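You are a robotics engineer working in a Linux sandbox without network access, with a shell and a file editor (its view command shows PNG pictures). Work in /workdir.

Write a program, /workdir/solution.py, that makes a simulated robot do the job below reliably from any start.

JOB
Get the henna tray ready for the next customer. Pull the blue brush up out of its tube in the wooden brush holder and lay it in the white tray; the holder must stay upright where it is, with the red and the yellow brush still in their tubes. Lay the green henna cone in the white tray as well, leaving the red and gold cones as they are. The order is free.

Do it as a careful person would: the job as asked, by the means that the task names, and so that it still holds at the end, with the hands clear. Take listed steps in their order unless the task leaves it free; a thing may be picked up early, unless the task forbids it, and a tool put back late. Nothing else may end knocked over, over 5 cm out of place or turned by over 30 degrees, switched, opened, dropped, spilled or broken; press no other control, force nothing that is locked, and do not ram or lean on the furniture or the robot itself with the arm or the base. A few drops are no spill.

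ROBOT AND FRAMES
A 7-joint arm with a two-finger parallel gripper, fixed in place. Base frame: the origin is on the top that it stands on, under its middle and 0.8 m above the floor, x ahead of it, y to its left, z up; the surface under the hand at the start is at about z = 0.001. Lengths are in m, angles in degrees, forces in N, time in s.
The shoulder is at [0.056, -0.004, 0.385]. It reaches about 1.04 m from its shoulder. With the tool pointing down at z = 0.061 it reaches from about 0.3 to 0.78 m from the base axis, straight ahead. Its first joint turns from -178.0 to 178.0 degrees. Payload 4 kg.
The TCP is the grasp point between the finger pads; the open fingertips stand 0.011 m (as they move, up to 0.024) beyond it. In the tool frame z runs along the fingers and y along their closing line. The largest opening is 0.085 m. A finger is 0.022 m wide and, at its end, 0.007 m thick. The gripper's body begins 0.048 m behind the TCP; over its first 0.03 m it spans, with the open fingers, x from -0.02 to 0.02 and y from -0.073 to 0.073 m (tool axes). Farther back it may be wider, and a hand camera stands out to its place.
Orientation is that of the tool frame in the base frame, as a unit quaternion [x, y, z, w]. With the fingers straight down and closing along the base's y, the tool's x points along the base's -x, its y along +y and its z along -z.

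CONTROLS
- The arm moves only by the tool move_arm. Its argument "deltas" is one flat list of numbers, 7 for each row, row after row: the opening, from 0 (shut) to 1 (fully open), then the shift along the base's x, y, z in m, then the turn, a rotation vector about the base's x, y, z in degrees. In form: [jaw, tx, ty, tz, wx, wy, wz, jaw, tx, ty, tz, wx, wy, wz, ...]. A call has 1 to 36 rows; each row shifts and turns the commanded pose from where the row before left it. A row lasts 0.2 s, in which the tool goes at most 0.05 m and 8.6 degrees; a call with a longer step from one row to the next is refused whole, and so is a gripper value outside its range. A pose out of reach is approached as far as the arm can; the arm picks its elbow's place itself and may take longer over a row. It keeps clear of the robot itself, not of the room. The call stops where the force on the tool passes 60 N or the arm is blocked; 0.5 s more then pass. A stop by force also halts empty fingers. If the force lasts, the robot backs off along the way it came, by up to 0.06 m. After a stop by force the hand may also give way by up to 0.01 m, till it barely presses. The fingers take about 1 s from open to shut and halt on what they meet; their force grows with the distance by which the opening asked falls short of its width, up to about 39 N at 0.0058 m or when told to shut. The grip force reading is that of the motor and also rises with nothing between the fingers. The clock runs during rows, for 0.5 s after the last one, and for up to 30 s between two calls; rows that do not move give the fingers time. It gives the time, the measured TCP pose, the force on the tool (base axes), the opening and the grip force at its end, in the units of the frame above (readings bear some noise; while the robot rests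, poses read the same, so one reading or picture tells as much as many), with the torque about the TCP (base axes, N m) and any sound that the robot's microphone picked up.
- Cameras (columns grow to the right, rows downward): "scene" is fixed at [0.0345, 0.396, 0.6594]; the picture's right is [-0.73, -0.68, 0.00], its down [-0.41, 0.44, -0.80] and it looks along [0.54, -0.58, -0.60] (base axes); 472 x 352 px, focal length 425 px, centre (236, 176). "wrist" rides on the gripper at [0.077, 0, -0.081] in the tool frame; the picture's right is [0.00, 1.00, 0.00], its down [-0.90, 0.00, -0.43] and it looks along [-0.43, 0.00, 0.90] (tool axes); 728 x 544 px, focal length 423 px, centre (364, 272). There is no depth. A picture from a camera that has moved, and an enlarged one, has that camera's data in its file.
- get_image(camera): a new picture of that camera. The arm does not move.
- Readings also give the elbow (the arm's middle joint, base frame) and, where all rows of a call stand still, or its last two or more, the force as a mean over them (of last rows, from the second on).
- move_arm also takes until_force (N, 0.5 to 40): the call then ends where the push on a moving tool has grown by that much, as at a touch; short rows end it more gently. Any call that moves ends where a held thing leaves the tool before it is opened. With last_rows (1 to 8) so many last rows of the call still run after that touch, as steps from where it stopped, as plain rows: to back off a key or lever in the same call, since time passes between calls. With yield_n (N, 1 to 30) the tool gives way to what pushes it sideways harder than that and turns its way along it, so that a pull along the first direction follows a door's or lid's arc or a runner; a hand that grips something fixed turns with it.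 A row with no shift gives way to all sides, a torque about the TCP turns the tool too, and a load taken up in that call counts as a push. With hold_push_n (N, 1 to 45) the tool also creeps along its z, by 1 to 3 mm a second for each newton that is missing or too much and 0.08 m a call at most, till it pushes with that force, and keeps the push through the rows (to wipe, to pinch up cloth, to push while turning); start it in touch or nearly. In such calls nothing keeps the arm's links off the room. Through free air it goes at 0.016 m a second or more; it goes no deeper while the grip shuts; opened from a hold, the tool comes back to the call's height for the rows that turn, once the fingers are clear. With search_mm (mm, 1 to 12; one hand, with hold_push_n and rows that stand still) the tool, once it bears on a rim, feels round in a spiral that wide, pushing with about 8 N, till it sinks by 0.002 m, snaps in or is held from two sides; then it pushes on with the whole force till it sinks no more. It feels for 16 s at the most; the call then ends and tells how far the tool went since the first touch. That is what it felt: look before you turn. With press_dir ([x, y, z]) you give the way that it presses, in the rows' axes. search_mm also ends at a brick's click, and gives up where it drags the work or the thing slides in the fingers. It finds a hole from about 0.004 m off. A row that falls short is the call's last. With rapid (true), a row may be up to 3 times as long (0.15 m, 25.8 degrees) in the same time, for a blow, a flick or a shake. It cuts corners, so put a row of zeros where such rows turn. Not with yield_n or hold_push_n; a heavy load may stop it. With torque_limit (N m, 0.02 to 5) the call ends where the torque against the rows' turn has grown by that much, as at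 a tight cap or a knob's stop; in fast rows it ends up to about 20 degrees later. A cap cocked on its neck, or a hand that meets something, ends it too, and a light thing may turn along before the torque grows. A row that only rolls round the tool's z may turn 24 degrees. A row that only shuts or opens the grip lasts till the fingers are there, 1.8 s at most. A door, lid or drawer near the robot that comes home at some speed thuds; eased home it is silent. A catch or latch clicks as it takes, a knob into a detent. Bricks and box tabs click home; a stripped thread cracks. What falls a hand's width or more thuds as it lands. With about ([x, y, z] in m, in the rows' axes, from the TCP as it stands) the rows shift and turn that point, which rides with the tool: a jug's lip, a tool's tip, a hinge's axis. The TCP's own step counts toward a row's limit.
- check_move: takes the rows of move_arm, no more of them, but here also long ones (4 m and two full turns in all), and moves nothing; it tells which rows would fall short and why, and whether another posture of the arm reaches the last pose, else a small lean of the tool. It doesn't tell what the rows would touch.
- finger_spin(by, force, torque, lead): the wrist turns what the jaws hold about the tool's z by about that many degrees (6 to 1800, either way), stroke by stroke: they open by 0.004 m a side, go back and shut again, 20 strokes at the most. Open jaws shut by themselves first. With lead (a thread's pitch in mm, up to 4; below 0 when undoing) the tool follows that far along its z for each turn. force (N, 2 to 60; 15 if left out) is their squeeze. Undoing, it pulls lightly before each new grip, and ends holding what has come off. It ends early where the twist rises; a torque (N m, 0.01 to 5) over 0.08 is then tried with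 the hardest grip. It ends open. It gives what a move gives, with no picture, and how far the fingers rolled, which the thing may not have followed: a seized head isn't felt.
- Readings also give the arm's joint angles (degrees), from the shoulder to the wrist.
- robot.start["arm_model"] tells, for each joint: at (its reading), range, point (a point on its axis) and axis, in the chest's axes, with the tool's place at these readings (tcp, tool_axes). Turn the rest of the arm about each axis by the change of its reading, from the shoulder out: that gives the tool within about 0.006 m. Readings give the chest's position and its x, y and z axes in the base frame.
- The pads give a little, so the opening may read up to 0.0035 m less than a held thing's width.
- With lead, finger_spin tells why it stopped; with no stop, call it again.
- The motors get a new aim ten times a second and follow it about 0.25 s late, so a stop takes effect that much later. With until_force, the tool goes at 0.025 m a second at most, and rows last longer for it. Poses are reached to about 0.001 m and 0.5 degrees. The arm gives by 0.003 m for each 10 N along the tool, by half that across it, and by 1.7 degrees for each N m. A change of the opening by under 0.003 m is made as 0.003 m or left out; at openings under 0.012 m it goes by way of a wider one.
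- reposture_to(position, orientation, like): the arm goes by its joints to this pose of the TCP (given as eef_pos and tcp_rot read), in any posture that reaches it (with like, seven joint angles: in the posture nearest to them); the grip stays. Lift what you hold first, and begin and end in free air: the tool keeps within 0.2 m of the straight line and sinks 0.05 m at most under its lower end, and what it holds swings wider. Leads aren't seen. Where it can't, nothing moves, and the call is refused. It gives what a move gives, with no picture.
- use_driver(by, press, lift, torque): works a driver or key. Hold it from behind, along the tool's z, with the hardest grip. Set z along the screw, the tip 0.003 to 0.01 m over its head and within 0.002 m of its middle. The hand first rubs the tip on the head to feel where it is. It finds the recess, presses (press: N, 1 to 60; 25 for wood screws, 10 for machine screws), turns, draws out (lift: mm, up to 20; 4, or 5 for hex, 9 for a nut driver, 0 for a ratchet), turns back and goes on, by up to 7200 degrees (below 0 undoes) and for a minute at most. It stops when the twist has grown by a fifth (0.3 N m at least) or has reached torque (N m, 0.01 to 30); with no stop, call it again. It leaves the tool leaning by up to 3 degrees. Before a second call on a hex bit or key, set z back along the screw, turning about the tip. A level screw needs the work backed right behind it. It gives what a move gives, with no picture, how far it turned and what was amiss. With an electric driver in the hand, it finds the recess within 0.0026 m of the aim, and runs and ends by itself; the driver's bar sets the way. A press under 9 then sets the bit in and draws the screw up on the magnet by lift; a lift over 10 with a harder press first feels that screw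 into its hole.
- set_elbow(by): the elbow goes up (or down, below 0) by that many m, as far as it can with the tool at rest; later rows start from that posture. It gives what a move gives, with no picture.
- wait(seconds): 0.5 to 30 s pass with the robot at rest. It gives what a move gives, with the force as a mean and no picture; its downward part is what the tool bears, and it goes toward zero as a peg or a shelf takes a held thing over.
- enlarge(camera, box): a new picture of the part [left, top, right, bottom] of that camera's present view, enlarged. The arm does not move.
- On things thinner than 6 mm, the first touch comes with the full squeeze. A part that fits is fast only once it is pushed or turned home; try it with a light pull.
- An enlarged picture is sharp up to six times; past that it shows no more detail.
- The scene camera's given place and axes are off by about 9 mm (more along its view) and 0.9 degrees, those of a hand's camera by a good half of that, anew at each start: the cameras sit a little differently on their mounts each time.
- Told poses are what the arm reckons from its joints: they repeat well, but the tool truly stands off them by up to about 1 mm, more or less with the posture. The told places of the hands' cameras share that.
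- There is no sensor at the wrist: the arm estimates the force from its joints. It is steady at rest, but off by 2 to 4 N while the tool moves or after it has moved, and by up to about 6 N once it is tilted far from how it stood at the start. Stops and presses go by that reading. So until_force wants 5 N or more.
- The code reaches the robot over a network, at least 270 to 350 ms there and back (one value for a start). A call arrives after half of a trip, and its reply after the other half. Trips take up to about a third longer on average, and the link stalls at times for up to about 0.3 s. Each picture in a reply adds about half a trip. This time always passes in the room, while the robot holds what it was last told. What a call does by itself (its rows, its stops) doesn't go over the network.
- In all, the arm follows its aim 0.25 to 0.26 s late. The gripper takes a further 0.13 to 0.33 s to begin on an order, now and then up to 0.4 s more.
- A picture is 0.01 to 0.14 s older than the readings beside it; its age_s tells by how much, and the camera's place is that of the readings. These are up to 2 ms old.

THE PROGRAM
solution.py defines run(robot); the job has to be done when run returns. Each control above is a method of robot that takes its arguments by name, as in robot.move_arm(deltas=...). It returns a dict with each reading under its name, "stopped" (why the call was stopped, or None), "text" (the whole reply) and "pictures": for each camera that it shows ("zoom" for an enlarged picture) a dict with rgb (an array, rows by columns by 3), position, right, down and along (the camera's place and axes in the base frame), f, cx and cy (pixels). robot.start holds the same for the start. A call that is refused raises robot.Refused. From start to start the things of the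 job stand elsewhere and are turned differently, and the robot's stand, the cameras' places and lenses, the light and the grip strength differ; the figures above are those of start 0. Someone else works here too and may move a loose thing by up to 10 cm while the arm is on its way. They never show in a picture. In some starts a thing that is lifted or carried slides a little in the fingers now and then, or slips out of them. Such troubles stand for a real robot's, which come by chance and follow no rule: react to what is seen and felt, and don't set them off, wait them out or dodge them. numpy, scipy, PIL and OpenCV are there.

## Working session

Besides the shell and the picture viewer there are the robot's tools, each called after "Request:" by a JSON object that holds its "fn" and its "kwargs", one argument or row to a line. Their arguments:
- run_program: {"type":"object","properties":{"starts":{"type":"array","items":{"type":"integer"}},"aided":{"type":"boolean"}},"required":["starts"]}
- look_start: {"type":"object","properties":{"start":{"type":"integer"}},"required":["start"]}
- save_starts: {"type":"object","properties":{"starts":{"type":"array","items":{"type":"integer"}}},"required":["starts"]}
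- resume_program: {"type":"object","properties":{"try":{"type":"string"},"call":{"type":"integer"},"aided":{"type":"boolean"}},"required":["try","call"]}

Start 0 reads:
time: 0.0
eef_pos: [0.347, -0.3659, 0.2654]
tcp_rot: [-0.001, 1.0, 0.0, 0.0]
contact_force: [0.0, 0.0, 0.0]
ft_torque: [0.0, 0.0, 0.0]
gripper_width: 0.0852
gripper_force: 0.1
joint angles: [-49.2, 29.2, 4.3, 95.2, -2.5, 55.7, -125.6]
elbow: [0.1899, -0.159, 0.7519]
chest position: [0.0, -0.0, 0.3847]
chest axes: [[1.0, 0.0002, 0.0], [-0.0002, 1.0, 0.0], [0.0, 0.0, 1.0]]
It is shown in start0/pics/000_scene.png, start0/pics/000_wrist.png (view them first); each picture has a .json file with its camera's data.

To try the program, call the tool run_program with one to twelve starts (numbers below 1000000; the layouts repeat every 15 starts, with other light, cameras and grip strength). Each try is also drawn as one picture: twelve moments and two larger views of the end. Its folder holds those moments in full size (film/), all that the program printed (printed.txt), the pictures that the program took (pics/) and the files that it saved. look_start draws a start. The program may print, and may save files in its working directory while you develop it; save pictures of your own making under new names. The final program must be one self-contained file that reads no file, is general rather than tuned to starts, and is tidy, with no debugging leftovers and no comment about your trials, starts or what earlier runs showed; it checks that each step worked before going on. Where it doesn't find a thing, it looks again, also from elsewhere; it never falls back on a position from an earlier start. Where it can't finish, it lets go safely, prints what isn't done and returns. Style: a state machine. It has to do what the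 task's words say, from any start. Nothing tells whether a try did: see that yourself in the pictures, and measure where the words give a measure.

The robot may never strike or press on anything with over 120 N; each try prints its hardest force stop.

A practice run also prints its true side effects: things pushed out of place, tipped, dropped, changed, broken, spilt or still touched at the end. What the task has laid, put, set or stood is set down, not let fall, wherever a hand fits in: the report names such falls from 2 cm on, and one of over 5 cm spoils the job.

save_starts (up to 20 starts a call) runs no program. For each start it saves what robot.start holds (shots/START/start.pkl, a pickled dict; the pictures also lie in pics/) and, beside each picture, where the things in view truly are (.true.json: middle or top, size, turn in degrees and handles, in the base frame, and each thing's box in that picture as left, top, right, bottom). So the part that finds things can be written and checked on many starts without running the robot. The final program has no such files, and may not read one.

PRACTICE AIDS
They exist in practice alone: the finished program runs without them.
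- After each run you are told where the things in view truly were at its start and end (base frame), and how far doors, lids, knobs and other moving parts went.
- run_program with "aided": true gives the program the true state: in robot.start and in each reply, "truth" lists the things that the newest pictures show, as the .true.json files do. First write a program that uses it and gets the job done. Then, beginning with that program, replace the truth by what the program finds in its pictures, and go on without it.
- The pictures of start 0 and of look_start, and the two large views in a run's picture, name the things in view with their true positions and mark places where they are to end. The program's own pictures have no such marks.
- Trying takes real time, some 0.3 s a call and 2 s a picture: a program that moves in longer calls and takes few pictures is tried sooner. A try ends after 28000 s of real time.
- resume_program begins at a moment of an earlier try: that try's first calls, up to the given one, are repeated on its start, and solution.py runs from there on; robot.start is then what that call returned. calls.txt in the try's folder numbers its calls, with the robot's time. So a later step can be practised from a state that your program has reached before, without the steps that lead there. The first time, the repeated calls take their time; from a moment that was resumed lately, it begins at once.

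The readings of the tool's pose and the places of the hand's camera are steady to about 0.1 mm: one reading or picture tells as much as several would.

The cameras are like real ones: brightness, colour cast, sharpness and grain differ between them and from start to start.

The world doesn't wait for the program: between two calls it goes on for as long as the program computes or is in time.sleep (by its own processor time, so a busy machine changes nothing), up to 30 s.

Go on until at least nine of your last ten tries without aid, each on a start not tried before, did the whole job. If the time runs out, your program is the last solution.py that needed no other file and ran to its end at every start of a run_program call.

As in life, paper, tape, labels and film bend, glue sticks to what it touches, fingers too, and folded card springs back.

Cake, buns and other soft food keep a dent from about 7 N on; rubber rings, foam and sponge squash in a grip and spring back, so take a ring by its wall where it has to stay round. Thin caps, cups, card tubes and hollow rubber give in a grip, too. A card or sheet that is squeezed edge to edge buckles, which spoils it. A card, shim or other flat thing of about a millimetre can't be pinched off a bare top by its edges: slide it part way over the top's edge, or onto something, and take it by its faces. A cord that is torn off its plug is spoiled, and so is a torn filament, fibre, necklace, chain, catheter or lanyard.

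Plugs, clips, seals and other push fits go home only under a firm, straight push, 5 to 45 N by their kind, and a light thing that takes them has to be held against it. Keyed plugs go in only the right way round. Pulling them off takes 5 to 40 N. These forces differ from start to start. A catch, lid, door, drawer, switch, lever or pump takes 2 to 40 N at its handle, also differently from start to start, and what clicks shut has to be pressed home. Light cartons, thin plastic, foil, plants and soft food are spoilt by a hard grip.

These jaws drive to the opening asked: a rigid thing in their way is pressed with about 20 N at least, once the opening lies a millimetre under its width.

```bash
cd /workdir && ls -laR . | head -50 && cat start0/pics/*.json && nproc && free -g && python3 -c "import cv2, scipy, numpy, sys; print(cv2.__version__, scipy.__version__, numpy.__version__, sys.version)"
```

```text
.:
total 16
drwxr-xr-x  4 agent agent 4096 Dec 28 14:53 .
drwxr-xr-x 22 root  root  4096 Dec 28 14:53 ..
drwxr-xr-x  2 agent agent 4096 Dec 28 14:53 pics
drwxr-xr-x  3 agent agent 4096 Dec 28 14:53 start0

./pics:
total 8
drwxr-xr-x 2 agent agent 4096 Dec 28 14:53 .
drwxr-xr-x 4 agent agent 4096 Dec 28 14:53 ..

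./start0:
total 12
drwxr-xr-x 3 agent agent 4096 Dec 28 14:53 .
drwxr-xr-x 4 agent agent 4096 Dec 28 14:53 ..
drwxr-xr-x 2 agent agent 4096 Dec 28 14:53 pics

./start0/pics:
total 832
drwxr-xr-x 2 agent agent   4096 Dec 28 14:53 .
drwxr-xr-x 3 agent agent   4096 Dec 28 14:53 ..
-rw-r--r-- 1 agent agent    198 Jan  1  1970 000_scene.json
-rw-r--r-- 1 agent agent 270858 Jan  1  1970 000_scene.png
-rw-r--r-- 1 agent agent    197 Jan  1  1970 000_wrist.json
-rw-r--r-- 1 agent agent 560976 Jan  1  1970 000_wrist.png
{"position": [0.0345, 0.396, 0.6594], "right": [-0.7308, -0.6826, 0.0], "down": [-0.4127, 0.4417, -0.7966], "along": [0.5438, -0.5821, -0.6045], "f": 425.2, "cx": 236.0, "cy": 176.0, "age_s": 0.076}{"position": [0.2698, -0.3666, 0.3471], "right": [-0.001, 1.0, -0.0014], "down": [0.9022, 0.0015, 0.4313], "along": [0.4313, -0.0008, -0.9022], "f": 423.4, "cx": 364.0, "cy": 272.0, "age_s": 0.037}2
               total        used        free      shared  buff/cache   available
Mem:               3           0           3           0           0           3
Swap:              0           0           0
4.12.0 1.16.1 2.3.5 3.13.15 (main, Aug  5 2026, 12:25:43) [GCC 15.3.0]
```

View /workdir/start0/pics/000_scene.png

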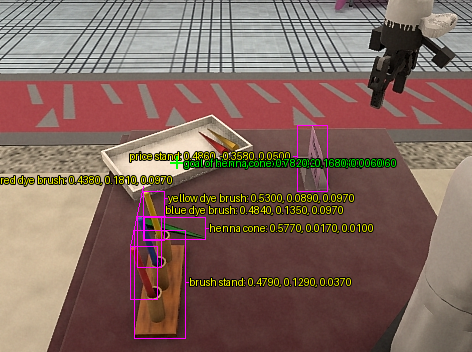

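View /workdir/start0/pics/000_wrist.png

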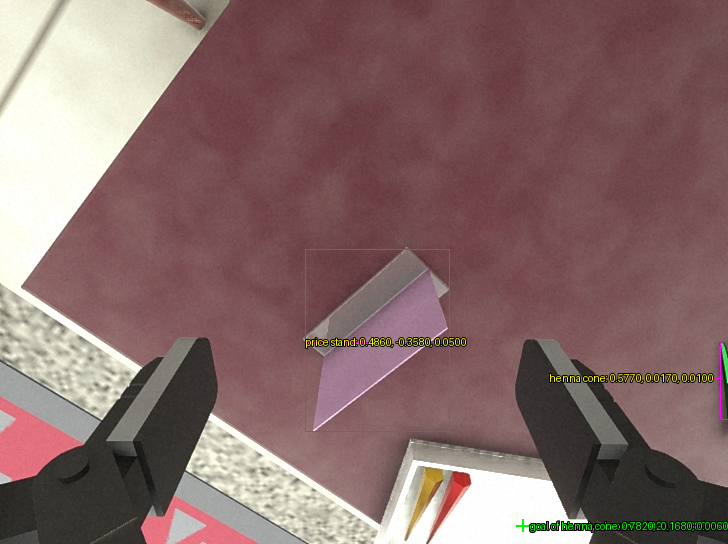

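Request:
{"fn": "save_starts", "kwargs": {
  "starts": [0,1,2,3,4,5,6,7,8,9,10,11,12,13,14,15,16,17,18,19]
}}

```text
shots/0: start.pkl, pics/000_scene.true.json, pics/000_wrist.true.json
shots/1: start.pkl, pics/000_scene.true.json, pics/000_wrist.true.json
shots/2: start.pkl, pics/000_scene.true.json, pics/000_wrist.true.json
shots/3: start.pkl, pics/000_scene.true.json, pics/000_wrist.true.json
shots/4: start.pkl, pics/000_scene.true.json, pics/000_wrist.true.json
shots/5: start.pkl, pics/000_scene.true.json, pics/000_wrist.true.json
shots/6: start.pkl, pics/000_scene.true.json, pics/000_wrist.true.json
shots/7: start.pkl, pics/000_scene.true.json, pics/000_wrist.true.json
shots/8: start.pkl, pics/000_scene.true.json, pics/000_wrist.true.json
shots/9: start.pkl, pics/000_scene.true.json, pics/000_wrist.true.json
shots/10: start.pkl, pics/000_scene.true.json, pics/000_wrist.true.json
shots/11: start.pkl, pics/000_scene.true.json, pics/000_wrist.true.json
shots/12: start.pkl, pics/000_scene.true.json, pics/000_wrist.true.json
shots/13: start.pkl, pics/000_scene.true.json, pics/000_wrist.true.json
shots/14: start.pkl, pics/000_scene.true.json, pics/000_wrist.true.json
shots/15: start.pkl, pics/000_scene.true.json, pics/000_wrist.true.json
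shots/16: start.pkl, pics/000_scene.true.json, pics/000_wrist.true.json
shots/17: start.pkl, pics/000_scene.true.json, pics/000_wrist.true.json
shots/18: start.pkl, pics/000_scene.true.json, pics/000_wrist.true.json
shots/19: start.pkl, pics/000_scene.true.json, pics/000_wrist.true.json
```

```bash
cd /workdir && ls shots/0 shots/0/pics && cat shots/0/pics/*.true.json && python3 -c "
import pickle
d=pickle.load(open('shots/0/start.pkl','rb'))
for k,v in d.items():
    if k=='pictures':
        for c,p in v.items(): print(c,{a:(b.shape if a=='rgb' else b) for a,b in p.items()})
    else: print(k,':',v)
"
```

```text
shots/0:
pics
start.pkl

shots/0/pics:
000_scene.json
000_scene.png
000_scene.true.json
000_wrist.json
000_wrist.png
000_wrist.true.json
{"time_s": 0.0, "things": [{"name": "blue dye brush", "centre": [0.484, 0.135, 0.097], "size": [0.012, 0.012, 0.17], "yaw": -45.0, "tilt": 7, "foot_top_z": [0.012, 0.182], "box": [137, 216, 161, 267]}, {"name": "henna cone tray", "top": [0.782, -0.168, 0.006], "size": [0.322, 0.182], "yaw": 78.0}, {"name": "henna cone", "centre": [0.577, 0.017, 0.01], "size": [0.024, 0.14, 0.021], "yaw": -63.0, "tilt": 0, "foot_top_z": [0.0, 0.02], "box": [144, 217, 205, 239]}, {"name": "red dye brush", "centre": [0.438, 0.181, 0.097], "size": [0.012, 0.012, 0.17], "yaw": -45.0, "tilt": 7, "foot_top_z": [0.012, 0.182], "box": [130, 246, 157, 299]}, {"name": "yellow dye brush", "centre": [0.53, 0.089, 0.097], "size": [0.012, 0.012, 0.17], "yaw": -45.0, "tilt": 7, "foot_top_z": [0.012, 0.182], "box": [143, 191, 164, 240]}, {"name": "brush stand", "centre": [0.479, 0.129, 0.037], "size": [0.2, 0.07, 0.075], "yaw": -45.0, "tilt": 0, "foot_top_z": [0.0, 0.075], "box": [134, 230, 185, 338]}, {"name": "price stand", "centre": [0.486, -0.358, 0.05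], "size": [0.14, 0.06, 0.1], "yaw": 135.0, "tilt": 0, "foot_top_z": [0.0, 0.1], "box": [297, 125, 327, 191]}]}{"time_s": 0.0, "things": [{"name": "blue dye brush", "centre": [0.484, 0.135, 0.097], "size": [0.012, 0.012, 0.17], "yaw": -45.0, "tilt": 7, "foot_top_z": [0.012, 0.182]}, {"name": "henna cone tray", "top": [0.782, -0.168, 0.006], "size": [0.322, 0.182], "yaw": 78.0}, {"name": "henna cone", "centre": [0.577, 0.017, 0.01], "size": [0.024, 0.14, 0.021], "yaw": -63.0, "tilt": 0, "foot_top_z": [0.0, 0.02], "box": [720, 341, 728, 419]}, {"name": "red dye brush", "centre": [0.438, 0.181, 0.097], "size": [0.012, 0.012, 0.17], "yaw": -45.0, "tilt": 7, "foot_top_z": [0.012, 0.182]}, {"name": "yellow dye brush", "centre": [0.53, 0.089, 0.097], "size": [0.012, 0.012, 0.17], "yaw": -45.0, "tilt": 7, "foot_top_z": [0.012, 0.182]}, {"name": "brush stand", "centre": [0.479, 0.129, 0.037], "size": [0.2, 0.07, 0.075], "yaw": -45.0, "tilt": 0, "foot_top_z": [0.0, 0.075]}, {"name": "price stand", "centre": [0.486, -0.358, 0.05], "size": [0.14, 0.06, 0.1], "yaw": 135.0, "tilt": 0, "foot_top_z": [0.0, 0.1], "box": [305, 249, 449, 431]}]}stopped : None
text : time: 0.0
eef_pos: [0.347, -0.3659, 0.2654]
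tcp_rot: [-0.001, 1.0, 0.0, 0.0]
contact_force: [0.0, 0.0, 0.0]
ft_torque: [0.0, 0.0, 0.0]
gripper_width: 0.0852
gripper_force: 0.1
joint angles: [-49.2, 29.2, 4.3, 95.2, -2.5, 55.7, -125.6]
elbow: [0.1899, -0.159, 0.7519]
chest position: [0.0, -0.0, 0.3847]
chest axes: [[1.0, 0.0002, 0.0], [-0.0002, 1.0, 0.0], [0.0, 0.0, 1.0]]
time : 0.0
eef_pos : [0.347, -0.3659, 0.2654]
tcp_rot : [-0.001, 1.0, 0.0, 0.0]
contact_force : [0.0, 0.0, 0.0]
ft_torque : [0.0, 0.0, 0.0]
gripper_width : 0.0852
gripper_force : 0.1
joint angles : [-49.2, 29.2, 4.3, 95.2, -2.5, 55.7, -125.6]
elbow : [0.1899, -0.159, 0.7519]
chest position : [0.0, -0.0, 0.3847]
chest axes : [[1.0, 0.0002, 0.0], [-0.0002, 1.0, 0.0], [0.0, 0.0, 1.0]]
scene {'position': array([0.0345, 0.396 , 0.6594]), 'right': array([-0.7308, -0.6826,  0.    ]), 'down': array([-0.4127,  0.4417, -0.7966]), 'along': array([ 0.5438, -0.5821, -0.6045]), 'f': 425.2, 'cx': 236.0, 'cy': 176.0, 'age_s': 0.076, 'rgb': (352, 472, 3)}
wrist {'position': array([ 0.2698, -0.3666,  0.3471]), 'right': array([-0.001 ,  1.    , -0.0014]), 'down': array([0.9022, 0.0015, 0.4313]), 'along': array([ 4.313e-01, -8.000e-04, -9.022e-01]), 'f': 423.4, 'cx': 364.0, 'cy': 272.0, 'age_s': 0.037, 'rgb': (544, 728, 3)}
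arm_model : {'at': [-49.16, 29.17, 4.32, 95.2, -2.54, 55.74, -125.58], 'range': [[-175.0, 175.0], [-126.0, 126.0], [-175.0, 175.0], [2.0, 145.0], [-175.0, 175.0], [-117.0, 117.0], [-175.0, 175.0]], 'point': [[0.06, 0.0, -0.1283], [0.0559, -0.0035, 0.0], [0.1182, -0.0853, 0.1837], [0.1903, -0.159, 0.3672], [0.2957, -0.2952, 0.2496], [0.3468, -0.3662, 0.19], [0.3469, -0.3661, 0.0225]], 'axis': [[0.0, 0.0, 1.0], [0.7566, 0.6539, 0.0], [-0.3187, 0.3687, -0.8732], [0.7975, 0.6022, -0.0367], [-0.4814, 0.6718, 0.563], [0.8128, 0.5825, -0.0001], [0.0001, 0.0, 1.0]], 'slides': [False, False, False, False, False, False, False], 'tcp': [0.3469, -0.3661, -0.1195], 'tool_axes': [[-1.0, -0.0008, 0.0001], [-0.0008, 1.0, 0.0], [-0.0001, 0.0, -1.0]]}
```

```bash
cd /workdir && mkdir -p dev && cat > dev/mont.py <<'E'
import pickle, json, numpy as np, cv2
for cam,sc,cols in (('scene',1,4),('wrist',0.6,4)):
    ims=[]
    for s in range(20):
        d=pickle.load(open(f'shots/{s}/start.pkl','rb'))
        im=d['pictures'][cam]['rgb'][:,:,::-1].copy()
        im=cv2.resize(im,(472,352))
        cv2.putText(im,str(s),(5,20),0,0.7,(0,255,255),2)
        ims.append(im)
    for k,(a,b) in enumerate(((0,12),(12,20))):
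        sub=ims[a:b]
        cv2.imwrite(f'dev/m_{cam}{k}.png',np.vstack([np.hstack(sub[i:i+4]) for i in range(0,len(sub),4)]))
for s in range(20):
    d=pickle.load(open(f'shots/{s}/start.pkl','rb'))
    print(s,d['eef_pos'],d['tcp_rot'],d['joint angles'],d['chest position'],'scene',d['pictures']['scene']['position'],d['pictures']['scene']['along'],d['pictures']['scene']['f'],d['pictures']['wrist']['f'])
    T={}
    for c in ('scene','wrist'):
        for t in json.load(open(f'shots/{s}/pics/000_{c}.true.json'))['things']: T.setdefault(t['name'],t)
    for t in T.values(): print('    ',{k:v for k,v in t.items()})
E
python3 dev/mont.py
```

```text
0 [0.347, -0.3659, 0.2654] [-0.001, 1.0, 0.0, 0.0] [-49.2, 29.2, 4.3, 95.2, -2.5, 55.7, -125.6] [0.0, -0.0, 0.3847] scene [0.0345 0.396  0.6594] [ 0.5438 -0.5821 -0.6045] 425.2 423.4
     {'name': 'blue dye brush', 'centre': [0.484, 0.135, 0.097], 'size': [0.012, 0.012, 0.17], 'yaw': -45.0, 'tilt': 7, 'foot_top_z': [0.012, 0.182], 'box': [137, 216, 161, 267]}
     {'name': 'henna cone tray', 'top': [0.782, -0.168, 0.006], 'size': [0.322, 0.182], 'yaw': 78.0}
     {'name': 'henna cone', 'centre': [0.577, 0.017, 0.01], 'size': [0.024, 0.14, 0.021], 'yaw': -63.0, 'tilt': 0, 'foot_top_z': [0.0, 0.02], 'box': [144, 217, 205, 239]}
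     {'name': 'red dye brush', 'centre': [0.438, 0.181, 0.097], 'size': [0.012, 0.012, 0.17], 'yaw': -45.0, 'tilt': 7, 'foot_top_z': [0.012, 0.182], 'box': [130, 246, 157, 299]}
     {'name': 'yellow dye brush', 'centre': [0.53, 0.089, 0.097], 'size': [0.012, 0.012, 0.17], 'yaw': -45.0, 'tilt': 7, 'foot_top_z': [0.012, 0.182], 'box': [143, 191, 164, 240]}
     {'name': 'brush stand', 'centre': [0.479, 0.129, 0.037], 'size': [0.2, 0.07, 0.075], 'yaw': -45.0, 'tilt': 0, 'foot_top_z': [0.0, 0.075], 'box': [134, 230, 185, 338]}
     {'name': 'price stand', 'centre': [0.486, -0.358, 0.05], 'size': [0.14, 0.06, 0.1], 'yaw': 135.0, 'tilt': 0, 'foot_top_z': [0.0, 0.1], 'box': [297, 125, 327, 191]}
1 [0.5211, -0.1534, 0.3442] [-0.003, 1.0, -0.001, 0.0] [8.1, 30.7, 43.2, 84.1, -21.3, 73.6, -142.6] [0.0, 0.0, 0.3848] scene [1.221  0.1682 0.7526] [-0.7146 -0.2306 -0.6604] 476.3 423.4
     {'name': 'blue dye brush', 'centre': [0.46, 0.234, 0.097], 'size': [0.012, 0.012, 0.17], 'yaw': -45.0, 'tilt': 7, 'foot_top_z': [0.012, 0.182], 'box': [377, 158, 399, 198]}
     {'name': 'henna cone tray', 'top': [0.774, -0.125, 0.006], 'size': [0.322, 0.182], 'yaw': 117.0}
     {'name': 'henna cone', 'centre': [0.465, 0.115, 0.01], 'size': [0.024, 0.14, 0.021], 'yaw': -139.0, 'tilt': 0, 'foot_top_z': [0.0, 0.02], 'box': [290, 201, 347, 222]}
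     {'name': 'red dye brush', 'centre': [0.414, 0.28, 0.097], 'size': [0.012, 0.012, 0.17], 'yaw': -45.0, 'tilt': 7, 'foot_top_z': [0.012, 0.182], 'box': [401, 149, 424, 189]}
     {'name': 'yellow dye brush', 'centre': [0.506, 0.188, 0.097], 'size': [0.012, 0.012, 0.17], 'yaw': -45.0, 'tilt': 7, 'foot_top_z': [0.012, 0.182], 'box': [352, 168, 372, 208]}
     {'name': 'brush stand', 'centre': [0.455, 0.229, 0.037], 'size': [0.2, 0.07, 0.075], 'yaw': -45.0, 'tilt': 0, 'foot_top_z': [0.0, 0.075], 'box': [326, 181, 420, 246]}
     {'name': 'price stand', 'centre': [0.462, -0.259, 0.05], 'size': [0.14, 0.06, 0.1], 'yaw': 135.0, 'tilt': 0, 'foot_top_z': [0.0, 0.1], 'box': [133, 135, 197, 191]}
2 [0.3822, -0.386, 0.3122] [0.0, 1.0, 0.0, -0.001] [-48.2, 30.6, 3.3, 82.9, -1.8, 66.6, -128.2] [0.0001, 0.0001, 0.3848] scene [ 1.1482 -0.0909  0.6988] [-0.7271  0.0014 -0.6865] 375.3 423.4
     {'name': 'blue dye brush', 'centre': [0.448, 0.171, 0.097], 'size': [0.012, 0.012, 0.17], 'yaw': -45.0, 'tilt': 7, 'foot_top_z': [0.012, 0.182], 'box': [324, 136, 341, 170]}
     {'name': 'henna cone tray', 'top': [0.767, -0.168, 0.006], 'size': [0.322, 0.182], 'yaw': 47.0}
     {'name': 'henna cone', 'centre': [0.655, 0.011, 0.01], 'size': [0.024, 0.14, 0.021], 'yaw': 136.0, 'tilt': 0, 'foot_top_z': [0.0, 0.02], 'box': [244, 233, 296, 274]}
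     {'name': 'red dye brush', 'centre': [0.402, 0.217, 0.097], 'size': [0.012, 0.012, 0.17], 'yaw': -45.0, 'tilt': 7, 'foot_top_z': [0.012, 0.182], 'box': [338, 124, 356, 158]}
     {'name': 'yellow dye brush', 'centre': [0.494, 0.125, 0.097], 'size': [0.012, 0.012, 0.17], 'yaw': -45.0, 'tilt': 7, 'foot_top_z': [0.012, 0.182], 'box': [309, 149, 326, 183]}
     {'name': 'brush stand', 'centre': [0.443, 0.165, 0.037], 'size': [0.2, 0.07, 0.075], 'yaw': -45.0, 'tilt': 0, 'foot_top_z': [0.0, 0.075], 'box': [288, 152, 352, 215]}
     {'name': 'price stand', 'centre': [0.45, -0.322, 0.05], 'size': [0.14, 0.06, 0.1], 'yaw': 135.0, 'tilt': 0, 'foot_top_z': [0.0, 0.1], 'box': [104, 152, 164, 213]}
3 [0.5556, -0.1192, 0.2914] [0.0, 1.0, 0.0, 0.0] [14.4, 38.8, 48.8, 84.6, -30.1, 70.3, -141.6] [-0.0001, 0.0, 0.385] scene [0.1956 0.5604 0.8032] [ 0.195  -0.6243 -0.7565] 429.1 423.4
     {'name': 'blue dye brush', 'centre': [0.34, 0.185, 0.097], 'size': [0.012, 0.012, 0.17], 'yaw': -45.0, 'tilt': 7, 'foot_top_z': [0.012, 0.182], 'box': [202, 232, 218, 267]}
     {'name': 'henna cone tray', 'top': [0.663, -0.095, 0.006], 'size': [0.322, 0.182], 'yaw': 78.0}
     {'name': 'henna cone', 'centre': [0.488, 0.166, 0.01], 'size': [0.024, 0.14, 0.021], 'yaw': 65.0, 'tilt': 0, 'foot_top_z': [0.0, 0.02], 'box': [128, 234, 176, 277]}
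     {'name': 'red dye brush', 'centre': [0.294, 0.231, 0.097], 'size': [0.012, 0.012, 0.17], 'yaw': -45.0, 'tilt': 7, 'foot_top_z': [0.012, 0.182], 'box': [219, 263, 234, 296]}
     {'name': 'yellow dye brush', 'centre': [0.386, 0.139, 0.097], 'size': [0.012, 0.012, 0.17], 'yaw': -45.0, 'tilt': 7, 'foot_top_z': [0.012, 0.182], 'box': [186, 205, 203, 240]}
     {'name': 'brush stand', 'centre': [0.335, 0.18, 0.037], 'size': [0.2, 0.07, 0.075], 'yaw': -45.0, 'tilt': 0, 'foot_top_z': [0.0, 0.075], 'box': [181, 229, 256, 331]}
     {'name': 'price stand', 'centre': [0.342, -0.308, 0.05], 'size': [0.14, 0.06, 0.1], 'yaw': 135.0, 'tilt': 0, 'foot_top_z': [0.0, 0.1], 'box': [251, 79, 295, 142]}
4 [0.5529, -0.0041, 0.2415] [0.0, 1.0, 0.0, 0.001] [-34.4, 50.8, -63.3, 89.8, 47.6, 69.7, 142.1] [0.0001, -0.0001, 0.3847] scene [0.6173 0.9177 0.8741] [-0.1492 -0.7725 -0.6173] 483.6 423.4
     {'name': 'blue dye brush', 'centre': [0.482, 0.137, 0.097], 'size': [0.012, 0.012, 0.17], 'yaw': -45.0, 'tilt': 7, 'foot_top_z': [0.012, 0.182], 'box': [221, 201, 230, 235]}
     {'name': 'henna cone tray', 'top': [0.668, -0.174, 0.006], 'size': [0.322, 0.182], 'yaw': -139.0}
     {'name': 'henna cone', 'centre': [0.589, 0.128, 0.01], 'size': [0.024, 0.14, 0.021], 'yaw': -148.0, 'tilt': 0, 'foot_top_z': [0.0, 0.02], 'box': [161, 237, 201, 275]}
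     {'name': 'red dye brush', 'centre': [0.436, 0.183, 0.097], 'size': [0.012, 0.012, 0.17], 'yaw': -45.0, 'tilt': 7, 'foot_top_z': [0.012, 0.182], 'box': [246, 212, 253, 246]}
     {'name': 'yellow dye brush', 'centre': [0.528, 0.091, 0.097], 'size': [0.012, 0.012, 0.17], 'yaw': -45.0, 'tilt': 7, 'foot_top_z': [0.012, 0.182], 'box': [197, 190, 208, 224]}
     {'name': 'brush stand', 'centre': [0.477, 0.132, 0.037], 'size': [0.2, 0.07, 0.075], 'yaw': -45.0, 'tilt': 0, 'foot_top_z': [0.0, 0.075], 'box': [188, 217, 271, 280]}
     {'name': 'price stand', 'centre': [0.484, -0.356, 0.05], 'size': [0.14, 0.06, 0.1], 'yaw': 135.0, 'tilt': 0, 'foot_top_z': [0.0, 0.1], 'box': [176, 113, 221, 150]}
5 [0.5255, -0.1395, 0.3441] [-0.001, 1.0, -0.001, 0.0] [14.0, 32.8, 51.3, 84.3, -25.9, 75.3, -140.5] [-0.0, 0.0, 0.3848] scene [1.122  0.0552 0.78  ] [-0.6836 -0.1702 -0.7098] 483.6 423.4
     {'name': 'blue dye brush', 'centre': [0.471, 0.147, 0.097], 'size': [0.012, 0.012, 0.17], 'yaw': -45.0, 'tilt': 7, 'foot_top_z': [0.012, 0.182], 'box': [359, 172, 382, 212]}
     {'name': 'henna cone tray', 'top': [0.738, -0.164, 0.006], 'size': [0.322, 0.182], 'yaw': -43.0}
     {'name': 'henna cone', 'centre': [0.464, -0.022, 0.01], 'size': [0.024, 0.14, 0.021], 'yaw': -71.0, 'tilt': 0, 'foot_top_z': [0.0, 0.02], 'box': [270, 190, 285, 242]}
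     {'name': 'red dye brush', 'centre': [0.425, 0.193, 0.097], 'size': [0.012, 0.012, 0.17], 'yaw': -45.0, 'tilt': 7, 'foot_top_z': [0.012, 0.182], 'box': [384, 159, 410, 199]}
     {'name': 'yellow dye brush', 'centre': [0.517, 0.101, 0.097], 'size': [0.012, 0.012, 0.17], 'yaw': -45.0, 'tilt': 7, 'foot_top_z': [0.012, 0.182], 'box': [332, 186, 354, 225]}
     {'name': 'brush stand', 'centre': [0.466, 0.142, 0.037], 'size': [0.2, 0.07, 0.075], 'yaw': -45.0, 'tilt': 0, 'foot_top_z': [0.0, 0.075], 'box': [305, 189, 404, 264]}
     {'name': 'price stand', 'centre': [0.473, -0.346, 0.05], 'size': [0.14, 0.06, 0.1], 'yaw': 135.0, 'tilt': 0, 'foot_top_z': [0.0, 0.1], 'box': [88, 145, 162, 210]}
6 [0.584, -0.1076, 0.2678] [0.0, 1.0, 0.0, 0.0] [13.5, 42.9, 46.3, 80.9, -31.7, 69.6, -143.9] [-0.0001, 0.0002, 0.3848] scene [ 0.2628 -0.6337  0.6806] [ 0.225   0.7298 -0.6456] 429.0 423.4
     {'name': 'blue dye brush', 'centre': [0.455, 0.163, 0.097], 'size': [0.012, 0.012, 0.17], 'yaw': -45.0, 'tilt': 7, 'foot_top_z': [0.012, 0.182], 'box': [205, 107, 211, 152]}
     {'name': 'henna cone tray', 'top': [0.69, -0.119, 0.006], 'size': [0.322, 0.182], 'yaw': 36.0}
     {'name': 'henna cone', 'centre': [0.412, -0.045, 0.01], 'size': [0.024, 0.14, 0.021], 'yaw': -145.0, 'tilt': 0, 'foot_top_z': [0.0, 0.02], 'box': [190, 220, 244, 253]}
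     {'name': 'red dye brush', 'centre': [0.41, 0.209, 0.097], 'size': [0.012, 0.012, 0.17], 'yaw': -45.0, 'tilt': 7, 'foot_top_z': [0.012, 0.182], 'box': [182, 100, 187, 145]}
     {'name': 'yellow dye brush', 'centre': [0.501, 0.117, 0.097], 'size': [0.012, 0.012, 0.17], 'yaw': -45.0, 'tilt': 7, 'foot_top_z': [0.012, 0.182], 'box': [229, 114, 237, 160]}
     {'name': 'brush stand', 'centre': [0.45, 0.158, 0.037], 'size': [0.2, 0.07, 0.075], 'yaw': -45.0, 'tilt': 0, 'foot_top_z': [0.0, 0.075], 'box': [167, 139, 250, 194]}
     {'name': 'price stand', 'centre': [0.458, -0.33, 0.05], 'size': [0.14, 0.06, 0.1], 'yaw': 135.0, 'tilt': 0, 'foot_top_z': [0.0, 0.1], 'box': [242, 299, 338, 352]}
7 [0.5312, -0.1155, 0.3051] [0.0, 1.0, 0.0, 0.0] [17.0, 35.3, 51.2, 88.7, -28.6, 69.9, -141.0] [0.0, -0.0, 0.3848] scene [ 0.9537 -0.3305  0.9062] [-0.4404  0.2764 -0.8542] 362.1 423.4
     {'name': 'blue dye brush', 'centre': [0.423, 0.195, 0.097], 'size': [0.012, 0.012, 0.17], 'yaw': -45.0, 'tilt': 7, 'foot_top_z': [0.012, 0.182], 'box': [291, 80, 305, 109]}
     {'name': 'henna cone tray', 'top': [0.672, -0.224, 0.006], 'size': [0.322, 0.182], 'yaw': -46.0}
     {'name': 'henna cone', 'centre': [0.618, 0.157, 0.01], 'size': [0.024, 0.14, 0.021], 'yaw': 75.0, 'tilt': 0, 'foot_top_z': [0.0, 0.021], 'box': [309, 149, 332, 192]}
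     {'name': 'red dye brush', 'centre': [0.377, 0.241, 0.097], 'size': [0.012, 0.012, 0.17], 'yaw': -45.0, 'tilt': 7, 'foot_top_z': [0.012, 0.182], 'box': [294, 63, 307, 93]}
     {'name': 'yellow dye brush', 'centre': [0.469, 0.149, 0.097], 'size': [0.012, 0.012, 0.17], 'yaw': -45.0, 'tilt': 7, 'foot_top_z': [0.012, 0.182], 'box': [287, 97, 302, 125]}
     {'name': 'brush stand', 'centre': [0.418, 0.19, 0.037], 'size': [0.2, 0.07, 0.075], 'yaw': -45.0, 'tilt': 0, 'foot_top_z': [0.0, 0.075], 'box': [273, 87, 304, 149]}
     {'name': 'price stand', 'centre': [0.425, -0.298, 0.05], 'size': [0.14, 0.06, 0.1], 'yaw': 135.0, 'tilt': 0, 'foot_top_z': [0.0, 0.1], 'box': [133, 158, 168, 222]}
8 [0.4744, 0.2902, 0.2395] [-0.001, 1.0, 0.0, 0.0] [24.1, 37.4, -17.7, 88.0, 12.8, 56.7, 134.7] [0.0001, -0.0001, 0.3848] scene [ 0.924  -0.6502  0.7092] [-0.4162  0.5965 -0.6862] 331.2 423.4
     {'name': 'blue dye brush', 'centre': [0.349, 0.123, 0.097], 'size': [0.012, 0.012, 0.17], 'yaw': -45.0, 'tilt': 7, 'foot_top_z': [0.012, 0.182], 'box': [222, 87, 229, 118]}
     {'name': 'henna cone tray', 'top': [0.756, -0.186, 0.006], 'size': [0.322, 0.182], 'yaw': 67.0}
     {'name': 'henna cone', 'centre': [0.443, -0.062, 0.01], 'size': [0.024, 0.14, 0.021], 'yaw': 161.0, 'tilt': 0, 'foot_top_z': [0.0, 0.02], 'box': [193, 164, 233, 183]}
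     {'name': 'red dye brush', 'centre': [0.303, 0.169, 0.097], 'size': [0.012, 0.012, 0.17], 'yaw': -45.0, 'tilt': 7, 'foot_top_z': [0.012, 0.182], 'box': [219, 77, 226, 108]}
     {'name': 'yellow dye brush', 'centre': [0.395, 0.077, 0.097], 'size': [0.012, 0.012, 0.17], 'yaw': -45.0, 'tilt': 7, 'foot_top_z': [0.012, 0.182], 'box': [225, 97, 232, 129]}
     {'name': 'brush stand', 'centre': [0.344, 0.117, 0.037], 'size': [0.2, 0.07, 0.075], 'yaw': -45.0, 'tilt': 0, 'foot_top_z': [0.0, 0.075], 'box': [210, 104, 238, 152]}
     {'name': 'butterfly design book', 'centre': [0.124, 0.252, 0.007], 'size': [0.21, 0.28, 0.014], 'yaw': 136.0, 'tilt': 0, 'foot_top_z': [0.0, 0.014], 'box': [165, 82, 238, 117]}
9 [0.4724, 0.1151, 0.2961] [0.0, 1.0, 0.0, 0.0] [-15.7, 30.2, -46.4, 98.3, 24.4, 62.0, 141.5] [-0.0, 0.0001, 0.3849] scene [0.9089 0.6286 0.6418] [-0.4819 -0.6881 -0.5425] 479.3 423.4
     {'name': 'blue dye brush', 'centre': [0.363, 0.137, 0.097], 'size': [0.012, 0.012, 0.17], 'yaw': -45.0, 'tilt': 7, 'foot_top_z': [0.012, 0.182], 'box': [319, 166, 330, 213]}
     {'name': 'henna cone tray', 'top': [0.701, -0.235, 0.006], 'size': [0.322, 0.182], 'yaw': 102.0}
     {'name': 'henna cone', 'centre': [0.528, 0.14, 0.01], 'size': [0.024, 0.14, 0.021], 'yaw': -132.0, 'tilt': 0, 'foot_top_z': [0.0, 0.02], 'box': [214, 264, 292, 282]}
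     {'name': 'red dye brush', 'centre': [0.317, 0.183, 0.097], 'size': [0.012, 0.012, 0.17], 'yaw': -45.0, 'tilt': 7, 'foot_top_z': [0.012, 0.182], 'box': [354, 170, 368, 216]}
     {'name': 'yellow dye brush', 'centre': [0.409, 0.091, 0.097], 'size': [0.012, 0.012, 0.17], 'yaw': -45.0, 'tilt': 7, 'foot_top_z': [0.012, 0.182], 'box': [285, 163, 294, 209]}
     {'name': 'brush stand', 'centre': [0.358, 0.132, 0.037], 'size': [0.2, 0.07, 0.075], 'yaw': -45.0, 'tilt': 0, 'foot_top_z': [0.0, 0.075], 'box': [267, 202, 372, 256]}
10 [0.4833, 0.151, 0.2367] [0.0, 1.0, 0.0, -0.001] [-5.5, 35.9, -38.4, 99.4, 26.7, 54.2, 136.4] [-0.0001, -0.0, 0.3848] scene [ 0.1655 -0.4927  0.8938] [ 0.3682  0.4629 -0.8063] 483.6 423.4
     {'name': 'blue dye brush', 'centre': [0.349, 0.123, 0.097], 'size': [0.012, 0.012, 0.17], 'yaw': -45.0, 'tilt': 7, 'foot_top_z': [0.012, 0.182], 'box': [106, 142, 120, 187]}
     {'name': 'henna cone tray', 'top': [0.575, -0.226, 0.006], 'size': [0.322, 0.182], 'yaw': 135.0}
     {'name': 'henna cone', 'centre': [0.416, 0.228, 0.01], 'size': [0.024, 0.14, 0.021], 'yaw': 40.0, 'tilt': 0, 'foot_top_z': [0.0, 0.02], 'box': [94, 144, 153, 162]}
     {'name': 'red dye brush', 'centre': [0.303, 0.169, 0.097], 'size': [0.012, 0.012, 0.17], 'yaw': -45.0, 'tilt': 7, 'foot_top_z': [0.012, 0.182], 'box': [73, 139, 90, 184]}
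     {'name': 'yellow dye brush', 'centre': [0.395, 0.077, 0.097], 'size': [0.012, 0.012, 0.17], 'yaw': -45.0, 'tilt': 7, 'foot_top_z': [0.012, 0.182], 'box': [138, 146, 150, 190]}
     {'name': 'brush stand', 'centre': [0.344, 0.118, 0.037], 'size': [0.2, 0.07, 0.075], 'yaw': -45.0, 'tilt': 0, 'foot_top_z': [0.0, 0.075], 'box': [73, 175, 169, 220]}
     {'name': 'butterfly design book', 'centre': [0.125, 0.252, 0.007], 'size': [0.21, 0.28, 0.014], 'yaw': 136.0, 'tilt': 0, 'foot_top_z': [0.0, 0.014], 'box': [0, 158, 69, 267]}
11 [0.5307, -0.1162, 0.2712] [0.0, 1.0, 0.0, 0.0] [12.9, 35.7, 43.5, 91.7, -26.7, 63.5, -142.6] [0.0, -0.0, 0.3847] scene [0.9539 0.6534 0.5989] [-0.5022 -0.6743 -0.5414] 483.6 423.4
     {'name': 'blue dye brush', 'centre': [0.478, 0.252, 0.097], 'size': [0.012, 0.012, 0.17], 'yaw': -45.0, 'tilt': 7, 'foot_top_z': [0.012, 0.182], 'box': [334, 201, 347, 253]}
     {'name': 'henna cone tray', 'top': [0.745, -0.131, 0.006], 'size': [0.322, 0.182], 'yaw': 80.0}
     {'name': 'henna cone', 'centre': [0.484, -0.029, 0.01], 'size': [0.024, 0.14, 0.021], 'yaw': -18.0, 'tilt': 0, 'foot_top_z': [0.0, 0.02], 'box': [226, 192, 252, 230]}
     {'name': 'red dye brush', 'centre': [0.432, 0.298, 0.097], 'size': [0.012, 0.012, 0.17], 'yaw': -45.0, 'tilt': 7, 'foot_top_z': [0.012, 0.182], 'box': [374, 204, 391, 256]}
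     {'name': 'yellow dye brush', 'centre': [0.524, 0.206, 0.097], 'size': [0.012, 0.012, 0.17], 'yaw': -45.0, 'tilt': 7, 'foot_top_z': [0.012, 0.182], 'box': [295, 198, 304, 249]}
     {'name': 'brush stand', 'centre': [0.473, 0.247, 0.037], 'size': [0.2, 0.07, 0.075], 'yaw': -45.0, 'tilt': 0, 'foot_top_z': [0.0, 0.075], 'box': [275, 240, 397, 301]}
     {'name': 'price stand', 'centre': [0.48, -0.241, 0.05], 'size': [0.14, 0.06, 0.1], 'yaw': 135.0, 'tilt': 0, 'foot_top_z': [0.0, 0.1], 'box': [154, 131, 217, 176]}
12 [0.5419, 0.0469, 0.3056] [0.0, 1.0, 0.001, 0.002] [-27.4, 41.3, -58.4, 86.3, 36.1, 72.6, 144.5] [0.0001, 0.0, 0.3847] scene [0.0021 0.2936 0.9128] [ 0.4768 -0.2791 -0.8335] 345.9 423.4
     {'name': 'blue dye brush', 'centre': [0.344, 0.274, 0.097], 'size': [0.012, 0.012, 0.17], 'yaw': -45.0, 'tilt': 7, 'foot_top_z': [0.012, 0.182], 'box': [161, 236, 180, 261]}
     {'name': 'henna cone tray', 'top': [0.694, -0.178, 0.006], 'size': [0.322, 0.182], 'yaw': -99.0}
     {'name': 'henna cone', 'centre': [0.373, 0.041, 0.01], 'size': [0.024, 0.14, 0.021], 'yaw': 140.0, 'tilt': 0, 'foot_top_z': [0.0, 0.02], 'box': [224, 214, 272, 224]}
     {'name': 'red dye brush', 'centre': [0.298, 0.32, 0.097], 'size': [0.012, 0.012, 0.17], 'yaw': -45.0, 'tilt': 7, 'foot_top_z': [0.012, 0.182], 'box': [150, 263, 172, 286]}
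     {'name': 'yellow dye brush', 'centre': [0.39, 0.228, 0.097], 'size': [0.012, 0.012, 0.17], 'yaw': -45.0, 'tilt': 7, 'foot_top_z': [0.012, 0.182], 'box': [172, 211, 189, 237]}
     {'name': 'brush stand', 'centre': [0.339, 0.269, 0.037], 'size': [0.2, 0.07, 0.075], 'yaw': -45.0, 'tilt': 0, 'foot_top_z': [0.0, 0.075], 'box': [155, 228, 205, 307]}
     {'name': 'price stand', 'centre': [0.347, -0.219, 0.05], 'size': [0.14, 0.06, 0.1], 'yaw': 135.0, 'tilt': 0, 'foot_top_z': [0.0, 0.1], 'box': [313, 150, 336, 207]}
13 [0.5415, 0.055, 0.2907] [-0.001, 1.0, 0.0, 0.003] [-27.2, 43.5, -60.6, 87.7, 39.3, 71.7, 140.9] [-0.0, -0.0, 0.3846] scene [ 0.2191 -0.755   0.6576] [ 0.2652  0.77   -0.5803] 423.0 423.4
     {'name': 'blue dye brush', 'centre': [0.361, 0.258, 0.097], 'size': [0.012, 0.012, 0.17], 'yaw': -45.0, 'tilt': 7, 'foot_top_z': [0.012, 0.182], 'box': [159, 99, 164, 140]}
     {'name': 'henna cone tray', 'top': [0.708, -0.172, 0.006], 'size': [0.322, 0.182], 'yaw': -99.0}
     {'name': 'henna cone', 'centre': [0.423, 0.01, 0.01], 'size': [0.024, 0.14, 0.021], 'yaw': 12.0, 'tilt': 0, 'foot_top_z': [0.0, 0.02], 'box': [193, 185, 224, 223]}
     {'name': 'red dye brush', 'centre': [0.315, 0.304, 0.097], 'size': [0.012, 0.012, 0.17], 'yaw': -45.0, 'tilt': 7, 'foot_top_z': [0.012, 0.182], 'box': [139, 95, 145, 134]}
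     {'name': 'yellow dye brush', 'centre': [0.407, 0.212, 0.097], 'size': [0.012, 0.012, 0.17], 'yaw': -45.0, 'tilt': 7, 'foot_top_z': [0.012, 0.182], 'box': [180, 104, 184, 145]}
     {'name': 'brush stand', 'centre': [0.356, 0.253, 0.037], 'size': [0.2, 0.07, 0.075], 'yaw': -45.0, 'tilt': 0, 'foot_top_z': [0.0, 0.075], 'box': [128, 130, 200, 175]}
     {'name': 'price stand', 'centre': [0.363, -0.235, 0.05], 'size': [0.14, 0.06, 0.1], 'yaw': 135.0, 'tilt': 0, 'foot_top_z': [0.0, 0.1], 'box': [178, 240, 253, 312]}
14 [0.4306, -0.3309, 0.3233] [0.0, 1.0, 0.0, 0.0] [-36.9, 29.2, 7.9, 83.2, -4.1, 67.9, -134.7] [0.0001, -0.0001, 0.3849] scene [-0.0929  0.5201  0.7403] [ 0.4651 -0.5472 -0.6959] 355.4 423.4
     {'name': 'blue dye brush', 'centre': [0.254, 0.294, 0.097], 'size': [0.012, 0.012, 0.17], 'yaw': -45.0, 'tilt': 7, 'foot_top_z': [0.012, 0.182], 'box': [164, 249, 185, 284]}
     {'name': 'henna cone tray', 'top': [0.621, -0.133, 0.006], 'size': [0.322, 0.182], 'yaw': 177.0}
     {'name': 'henna cone', 'centre': [0.339, 0.122, 0.01], 'size': [0.024, 0.14, 0.021], 'yaw': 75.0, 'tilt': 0, 'foot_top_z': [0.0, 0.02], 'box': [194, 212, 226, 249]}
     {'name': 'red dye brush', 'centre': [0.208, 0.34, 0.097], 'size': [0.012, 0.012, 0.17], 'yaw': -45.0, 'tilt': 7, 'foot_top_z': [0.012, 0.182], 'box': [162, 280, 185, 315]}
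     {'name': 'yellow dye brush', 'centre': [0.3, 0.248, 0.097], 'size': [0.012, 0.012, 0.17], 'yaw': -45.0, 'tilt': 7, 'foot_top_z': [0.012, 0.182], 'box': [166, 221, 185, 257]}
     {'name': 'brush stand', 'centre': [0.249, 0.289, 0.037], 'size': [0.2, 0.07, 0.075], 'yaw': -45.0, 'tilt': 0, 'foot_top_z': [0.0, 0.075], 'box': [167, 248, 203, 345]}
     {'name': 'price stand', 'centre': [0.256, -0.199, 0.05], 'size': [0.14, 0.06, 0.1], 'yaw': 135.0, 'tilt': 0, 'foot_top_z': [0.0, 0.1], 'box': [288, 136, 317, 194]}
15 [0.5109, 0.0171, 0.3328] [0.001, 1.0, 0.0, 0.001] [-37.3, 40.3, -69.3, 89.8, 38.4, 76.9, 143.4] [-0.0, -0.0, 0.3847] scene [ 0.296  -0.6156  0.7532] [ 0.2752  0.643  -0.7147] 428.5 423.4
     {'name': 'blue dye brush', 'centre': [0.484, 0.135, 0.097], 'size': [0.012, 0.012, 0.17], 'yaw': -45.0, 'tilt': 7, 'foot_top_z': [0.012, 0.182], 'box': [177, 105, 183, 150]}
     {'name': 'henna cone tray', 'top': [0.782, -0.168, 0.006], 'size': [0.322, 0.182], 'yaw': 78.0}
     {'name': 'henna cone', 'centre': [0.577, 0.017, 0.01], 'size': [0.024, 0.14, 0.021], 'yaw': -63.0, 'tilt': 0, 'foot_top_z': [0.0, 0.02], 'box': [217, 166, 258, 205]}
     {'name': 'red dye brush', 'centre': [0.438, 0.18, 0.097], 'size': [0.012, 0.012, 0.17], 'yaw': -45.0, 'tilt': 7, 'foot_top_z': [0.012, 0.182], 'box': [151, 99, 159, 143]}
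     {'name': 'yellow dye brush', 'centre': [0.53, 0.089, 0.097], 'size': [0.012, 0.012, 0.17], 'yaw': -45.0, 'tilt': 7, 'foot_top_z': [0.012, 0.182], 'box': [203, 112, 208, 157]}
     {'name': 'brush stand', 'centre': [0.479, 0.129, 0.037], 'size': [0.2, 0.07, 0.075], 'yaw': -45.0, 'tilt': 0, 'foot_top_z': [0.0, 0.075], 'box': [140, 137, 224, 189]}
16 [0.5045, -0.1103, 0.3232] [-0.002, 1.0, 0.0, -0.001] [19.2, 30.6, 51.9, 92.3, -25.2, 69.7, -142.1] [0.0001, 0.0, 0.3845] scene [0.5738 0.5177 0.8825] [-0.1097 -0.5227 -0.8454] 447.7 423.4
     {'name': 'blue dye brush', 'centre': [0.46, 0.234, 0.097], 'size': [0.012, 0.012, 0.17], 'yaw': -45.0, 'tilt': 7, 'foot_top_z': [0.012, 0.182], 'box': [263, 250, 270, 272]}
     {'name': 'henna cone tray', 'top': [0.774, -0.125, 0.006], 'size': [0.322, 0.182], 'yaw': 117.0}
     {'name': 'henna cone', 'centre': [0.465, 0.115, 0.01], 'size': [0.024, 0.14, 0.021], 'yaw': -139.0, 'tilt': 0, 'foot_top_z': [0.0, 0.02], 'box': [220, 209, 275, 249]}
     {'name': 'red dye brush', 'centre': [0.414, 0.28, 0.097], 'size': [0.012, 0.012, 0.17], 'yaw': -45.0, 'tilt': 7, 'foot_top_z': [0.012, 0.182], 'box': [293, 270, 303, 291]}
     {'name': 'yellow dye brush', 'centre': [0.506, 0.188, 0.097], 'size': [0.012, 0.012, 0.17], 'yaw': -45.0, 'tilt': 7, 'foot_top_z': [0.012, 0.182], 'box': [231, 232, 241, 255]}
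     {'name': 'brush stand', 'centre': [0.455, 0.229, 0.037], 'size': [0.2, 0.07, 0.075], 'yaw': -45.0, 'tilt': 0, 'foot_top_z': [0.0, 0.075], 'box': [216, 243, 317, 321]}
     {'name': 'price stand', 'centre': [0.462, -0.259, 0.05], 'size': [0.14, 0.06, 0.1], 'yaw': 135.0, 'tilt': 0, 'foot_top_z': [0.0, 0.1], 'box': [189, 67, 242, 123]}
17 [0.5435, -0.0056, 0.2588] [0.001, 1.0, 0.0, 0.0] [-33.3, 45.0, -57.4, 90.5, 40.3, 67.2, 147.1] [0.0, 0.0002, 0.3847] scene [ 0.4395 -0.5672  0.8135] [ 0.0836  0.6056 -0.7914] 383.8 423.4
     {'name': 'blue dye brush', 'centre': [0.448, 0.171, 0.097], 'size': [0.012, 0.012, 0.17], 'yaw': -45.0, 'tilt': 7, 'foot_top_z': [0.012, 0.182], 'box': [192, 90, 196, 129]}
     {'name': 'henna cone tray', 'top': [0.767, -0.168, 0.006], 'size': [0.322, 0.182], 'yaw': 47.0}
     {'name': 'henna cone', 'centre': [0.655, 0.011, 0.01], 'size': [0.024, 0.14, 0.021], 'yaw': 136.0, 'tilt': 0, 'foot_top_z': [0.0, 0.02], 'box': [263, 161, 294, 197]}
     {'name': 'red dye brush', 'centre': [0.402, 0.217, 0.097], 'size': [0.012, 0.012, 0.17], 'yaw': -45.0, 'tilt': 7, 'foot_top_z': [0.012, 0.182], 'box': [172, 80, 178, 118]}
     {'name': 'yellow dye brush', 'centre': [0.494, 0.125, 0.097], 'size': [0.012, 0.012, 0.17], 'yaw': -45.0, 'tilt': 7, 'foot_top_z': [0.012, 0.182], 'box': [211, 101, 216, 139]}
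     {'name': 'brush stand', 'centre': [0.443, 0.166, 0.037], 'size': [0.2, 0.07, 0.075], 'yaw': -45.0, 'tilt': 0, 'foot_top_z': [0.0, 0.075], 'box': [160, 113, 231, 168]}
     {'name': 'price stand', 'centre': [0.45, -0.322, 0.05], 'size': [0.14, 0.06, 0.1], 'yaw': 135.0, 'tilt': 0, 'foot_top_z': [0.0, 0.1], 'box': [186, 280, 256, 350]}
18 [0.481, 0.2528, 0.344] [0.0, 1.0, 0.0, 0.0] [14.4, 30.3, -26.8, 81.1, 13.8, 71.9, 137.6] [-0.0, -0.0001, 0.3846] scene [0.0083 0.4502 0.7662] [ 0.4953 -0.4945 -0.7143] 406.4 423.4
     {'name': 'blue dye brush', 'centre': [0.34, 0.185, 0.097], 'size': [0.012, 0.012, 0.17], 'yaw': -45.0, 'tilt': 7, 'foot_top_z': [0.012, 0.182], 'box': [208, 229, 225, 268]}
     {'name': 'henna cone tray', 'top': [0.663, -0.095, 0.006], 'size': [0.322, 0.182], 'yaw': 78.0}
     {'name': 'henna cone', 'centre': [0.488, 0.166, 0.01], 'size': [0.024, 0.14, 0.021], 'yaw': 65.0, 'tilt': 0, 'foot_top_z': [0.0, 0.02], 'box': [176, 213, 195, 261]}
     {'name': 'red dye brush', 'centre': [0.294, 0.231, 0.097], 'size': [0.012, 0.012, 0.17], 'yaw': -45.0, 'tilt': 7, 'foot_top_z': [0.012, 0.182], 'box': [206, 261, 224, 299]}
     {'name': 'yellow dye brush', 'centre': [0.386, 0.139, 0.097], 'size': [0.012, 0.012, 0.17], 'yaw': -45.0, 'tilt': 7, 'foot_top_z': [0.012, 0.182], 'box': [210, 202, 226, 240]}
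     {'name': 'brush stand', 'centre': [0.335, 0.18, 0.037], 'size': [0.2, 0.07, 0.075], 'yaw': -45.0, 'tilt': 0, 'foot_top_z': [0.0, 0.075], 'box': [204, 231, 241, 328]}
19 [0.4973, -0.2185, 0.3392] [0.0, 1.0, 0.0, 0.0] [-6.1, 29.5, 33.0, 83.8, -16.4, 71.6, -139.1] [-0.0, 0.0001, 0.3849] scene [0.7366 0.669  0.5692] [-0.3391 -0.7895 -0.5116] 478.7 423.4
     {'name': 'blue dye brush', 'centre': [0.482, 0.137, 0.097], 'size': [0.012, 0.012, 0.17], 'yaw': -45.0, 'tilt': 7, 'foot_top_z': [0.012, 0.182], 'box': [249, 199, 258, 253]}
     {'name': 'henna cone tray', 'top': [0.668, -0.174, 0.006], 'size': [0.322, 0.182], 'yaw': -139.0}
     {'name': 'henna cone', 'centre': [0.589, 0.128, 0.01], 'size': [0.024, 0.14, 0.021], 'yaw': -148.0, 'tilt': 0, 'foot_top_z': [0.0, 0.02], 'box': [154, 273, 226, 320]}
     {'name': 'red dye brush', 'centre': [0.436, 0.183, 0.097], 'size': [0.012, 0.012, 0.17], 'yaw': -45.0, 'tilt': 7, 'foot_top_z': [0.012, 0.182], 'box': [289, 208, 299, 263]}
     {'name': 'yellow dye brush', 'centre': [0.528, 0.091, 0.097], 'size': [0.012, 0.012, 0.17], 'yaw': -45.0, 'tilt': 7, 'foot_top_z': [0.012, 0.182], 'box': [209, 190, 221, 244]}
     {'name': 'brush stand', 'centre': [0.477, 0.132, 0.037], 'size': [0.2, 0.07, 0.075], 'yaw': -45.0, 'tilt': 0, 'foot_top_z': [0.0, 0.075], 'box': [192, 235, 317, 313]}
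     {'name': 'price stand', 'centre': [0.484, -0.356, 0.05], 'size': [0.14, 0.06, 0.1], 'yaw': 135.0, 'tilt': 0, 'foot_top_z': [0.0, 0.1], 'box': [138, 115, 198, 165]}
```

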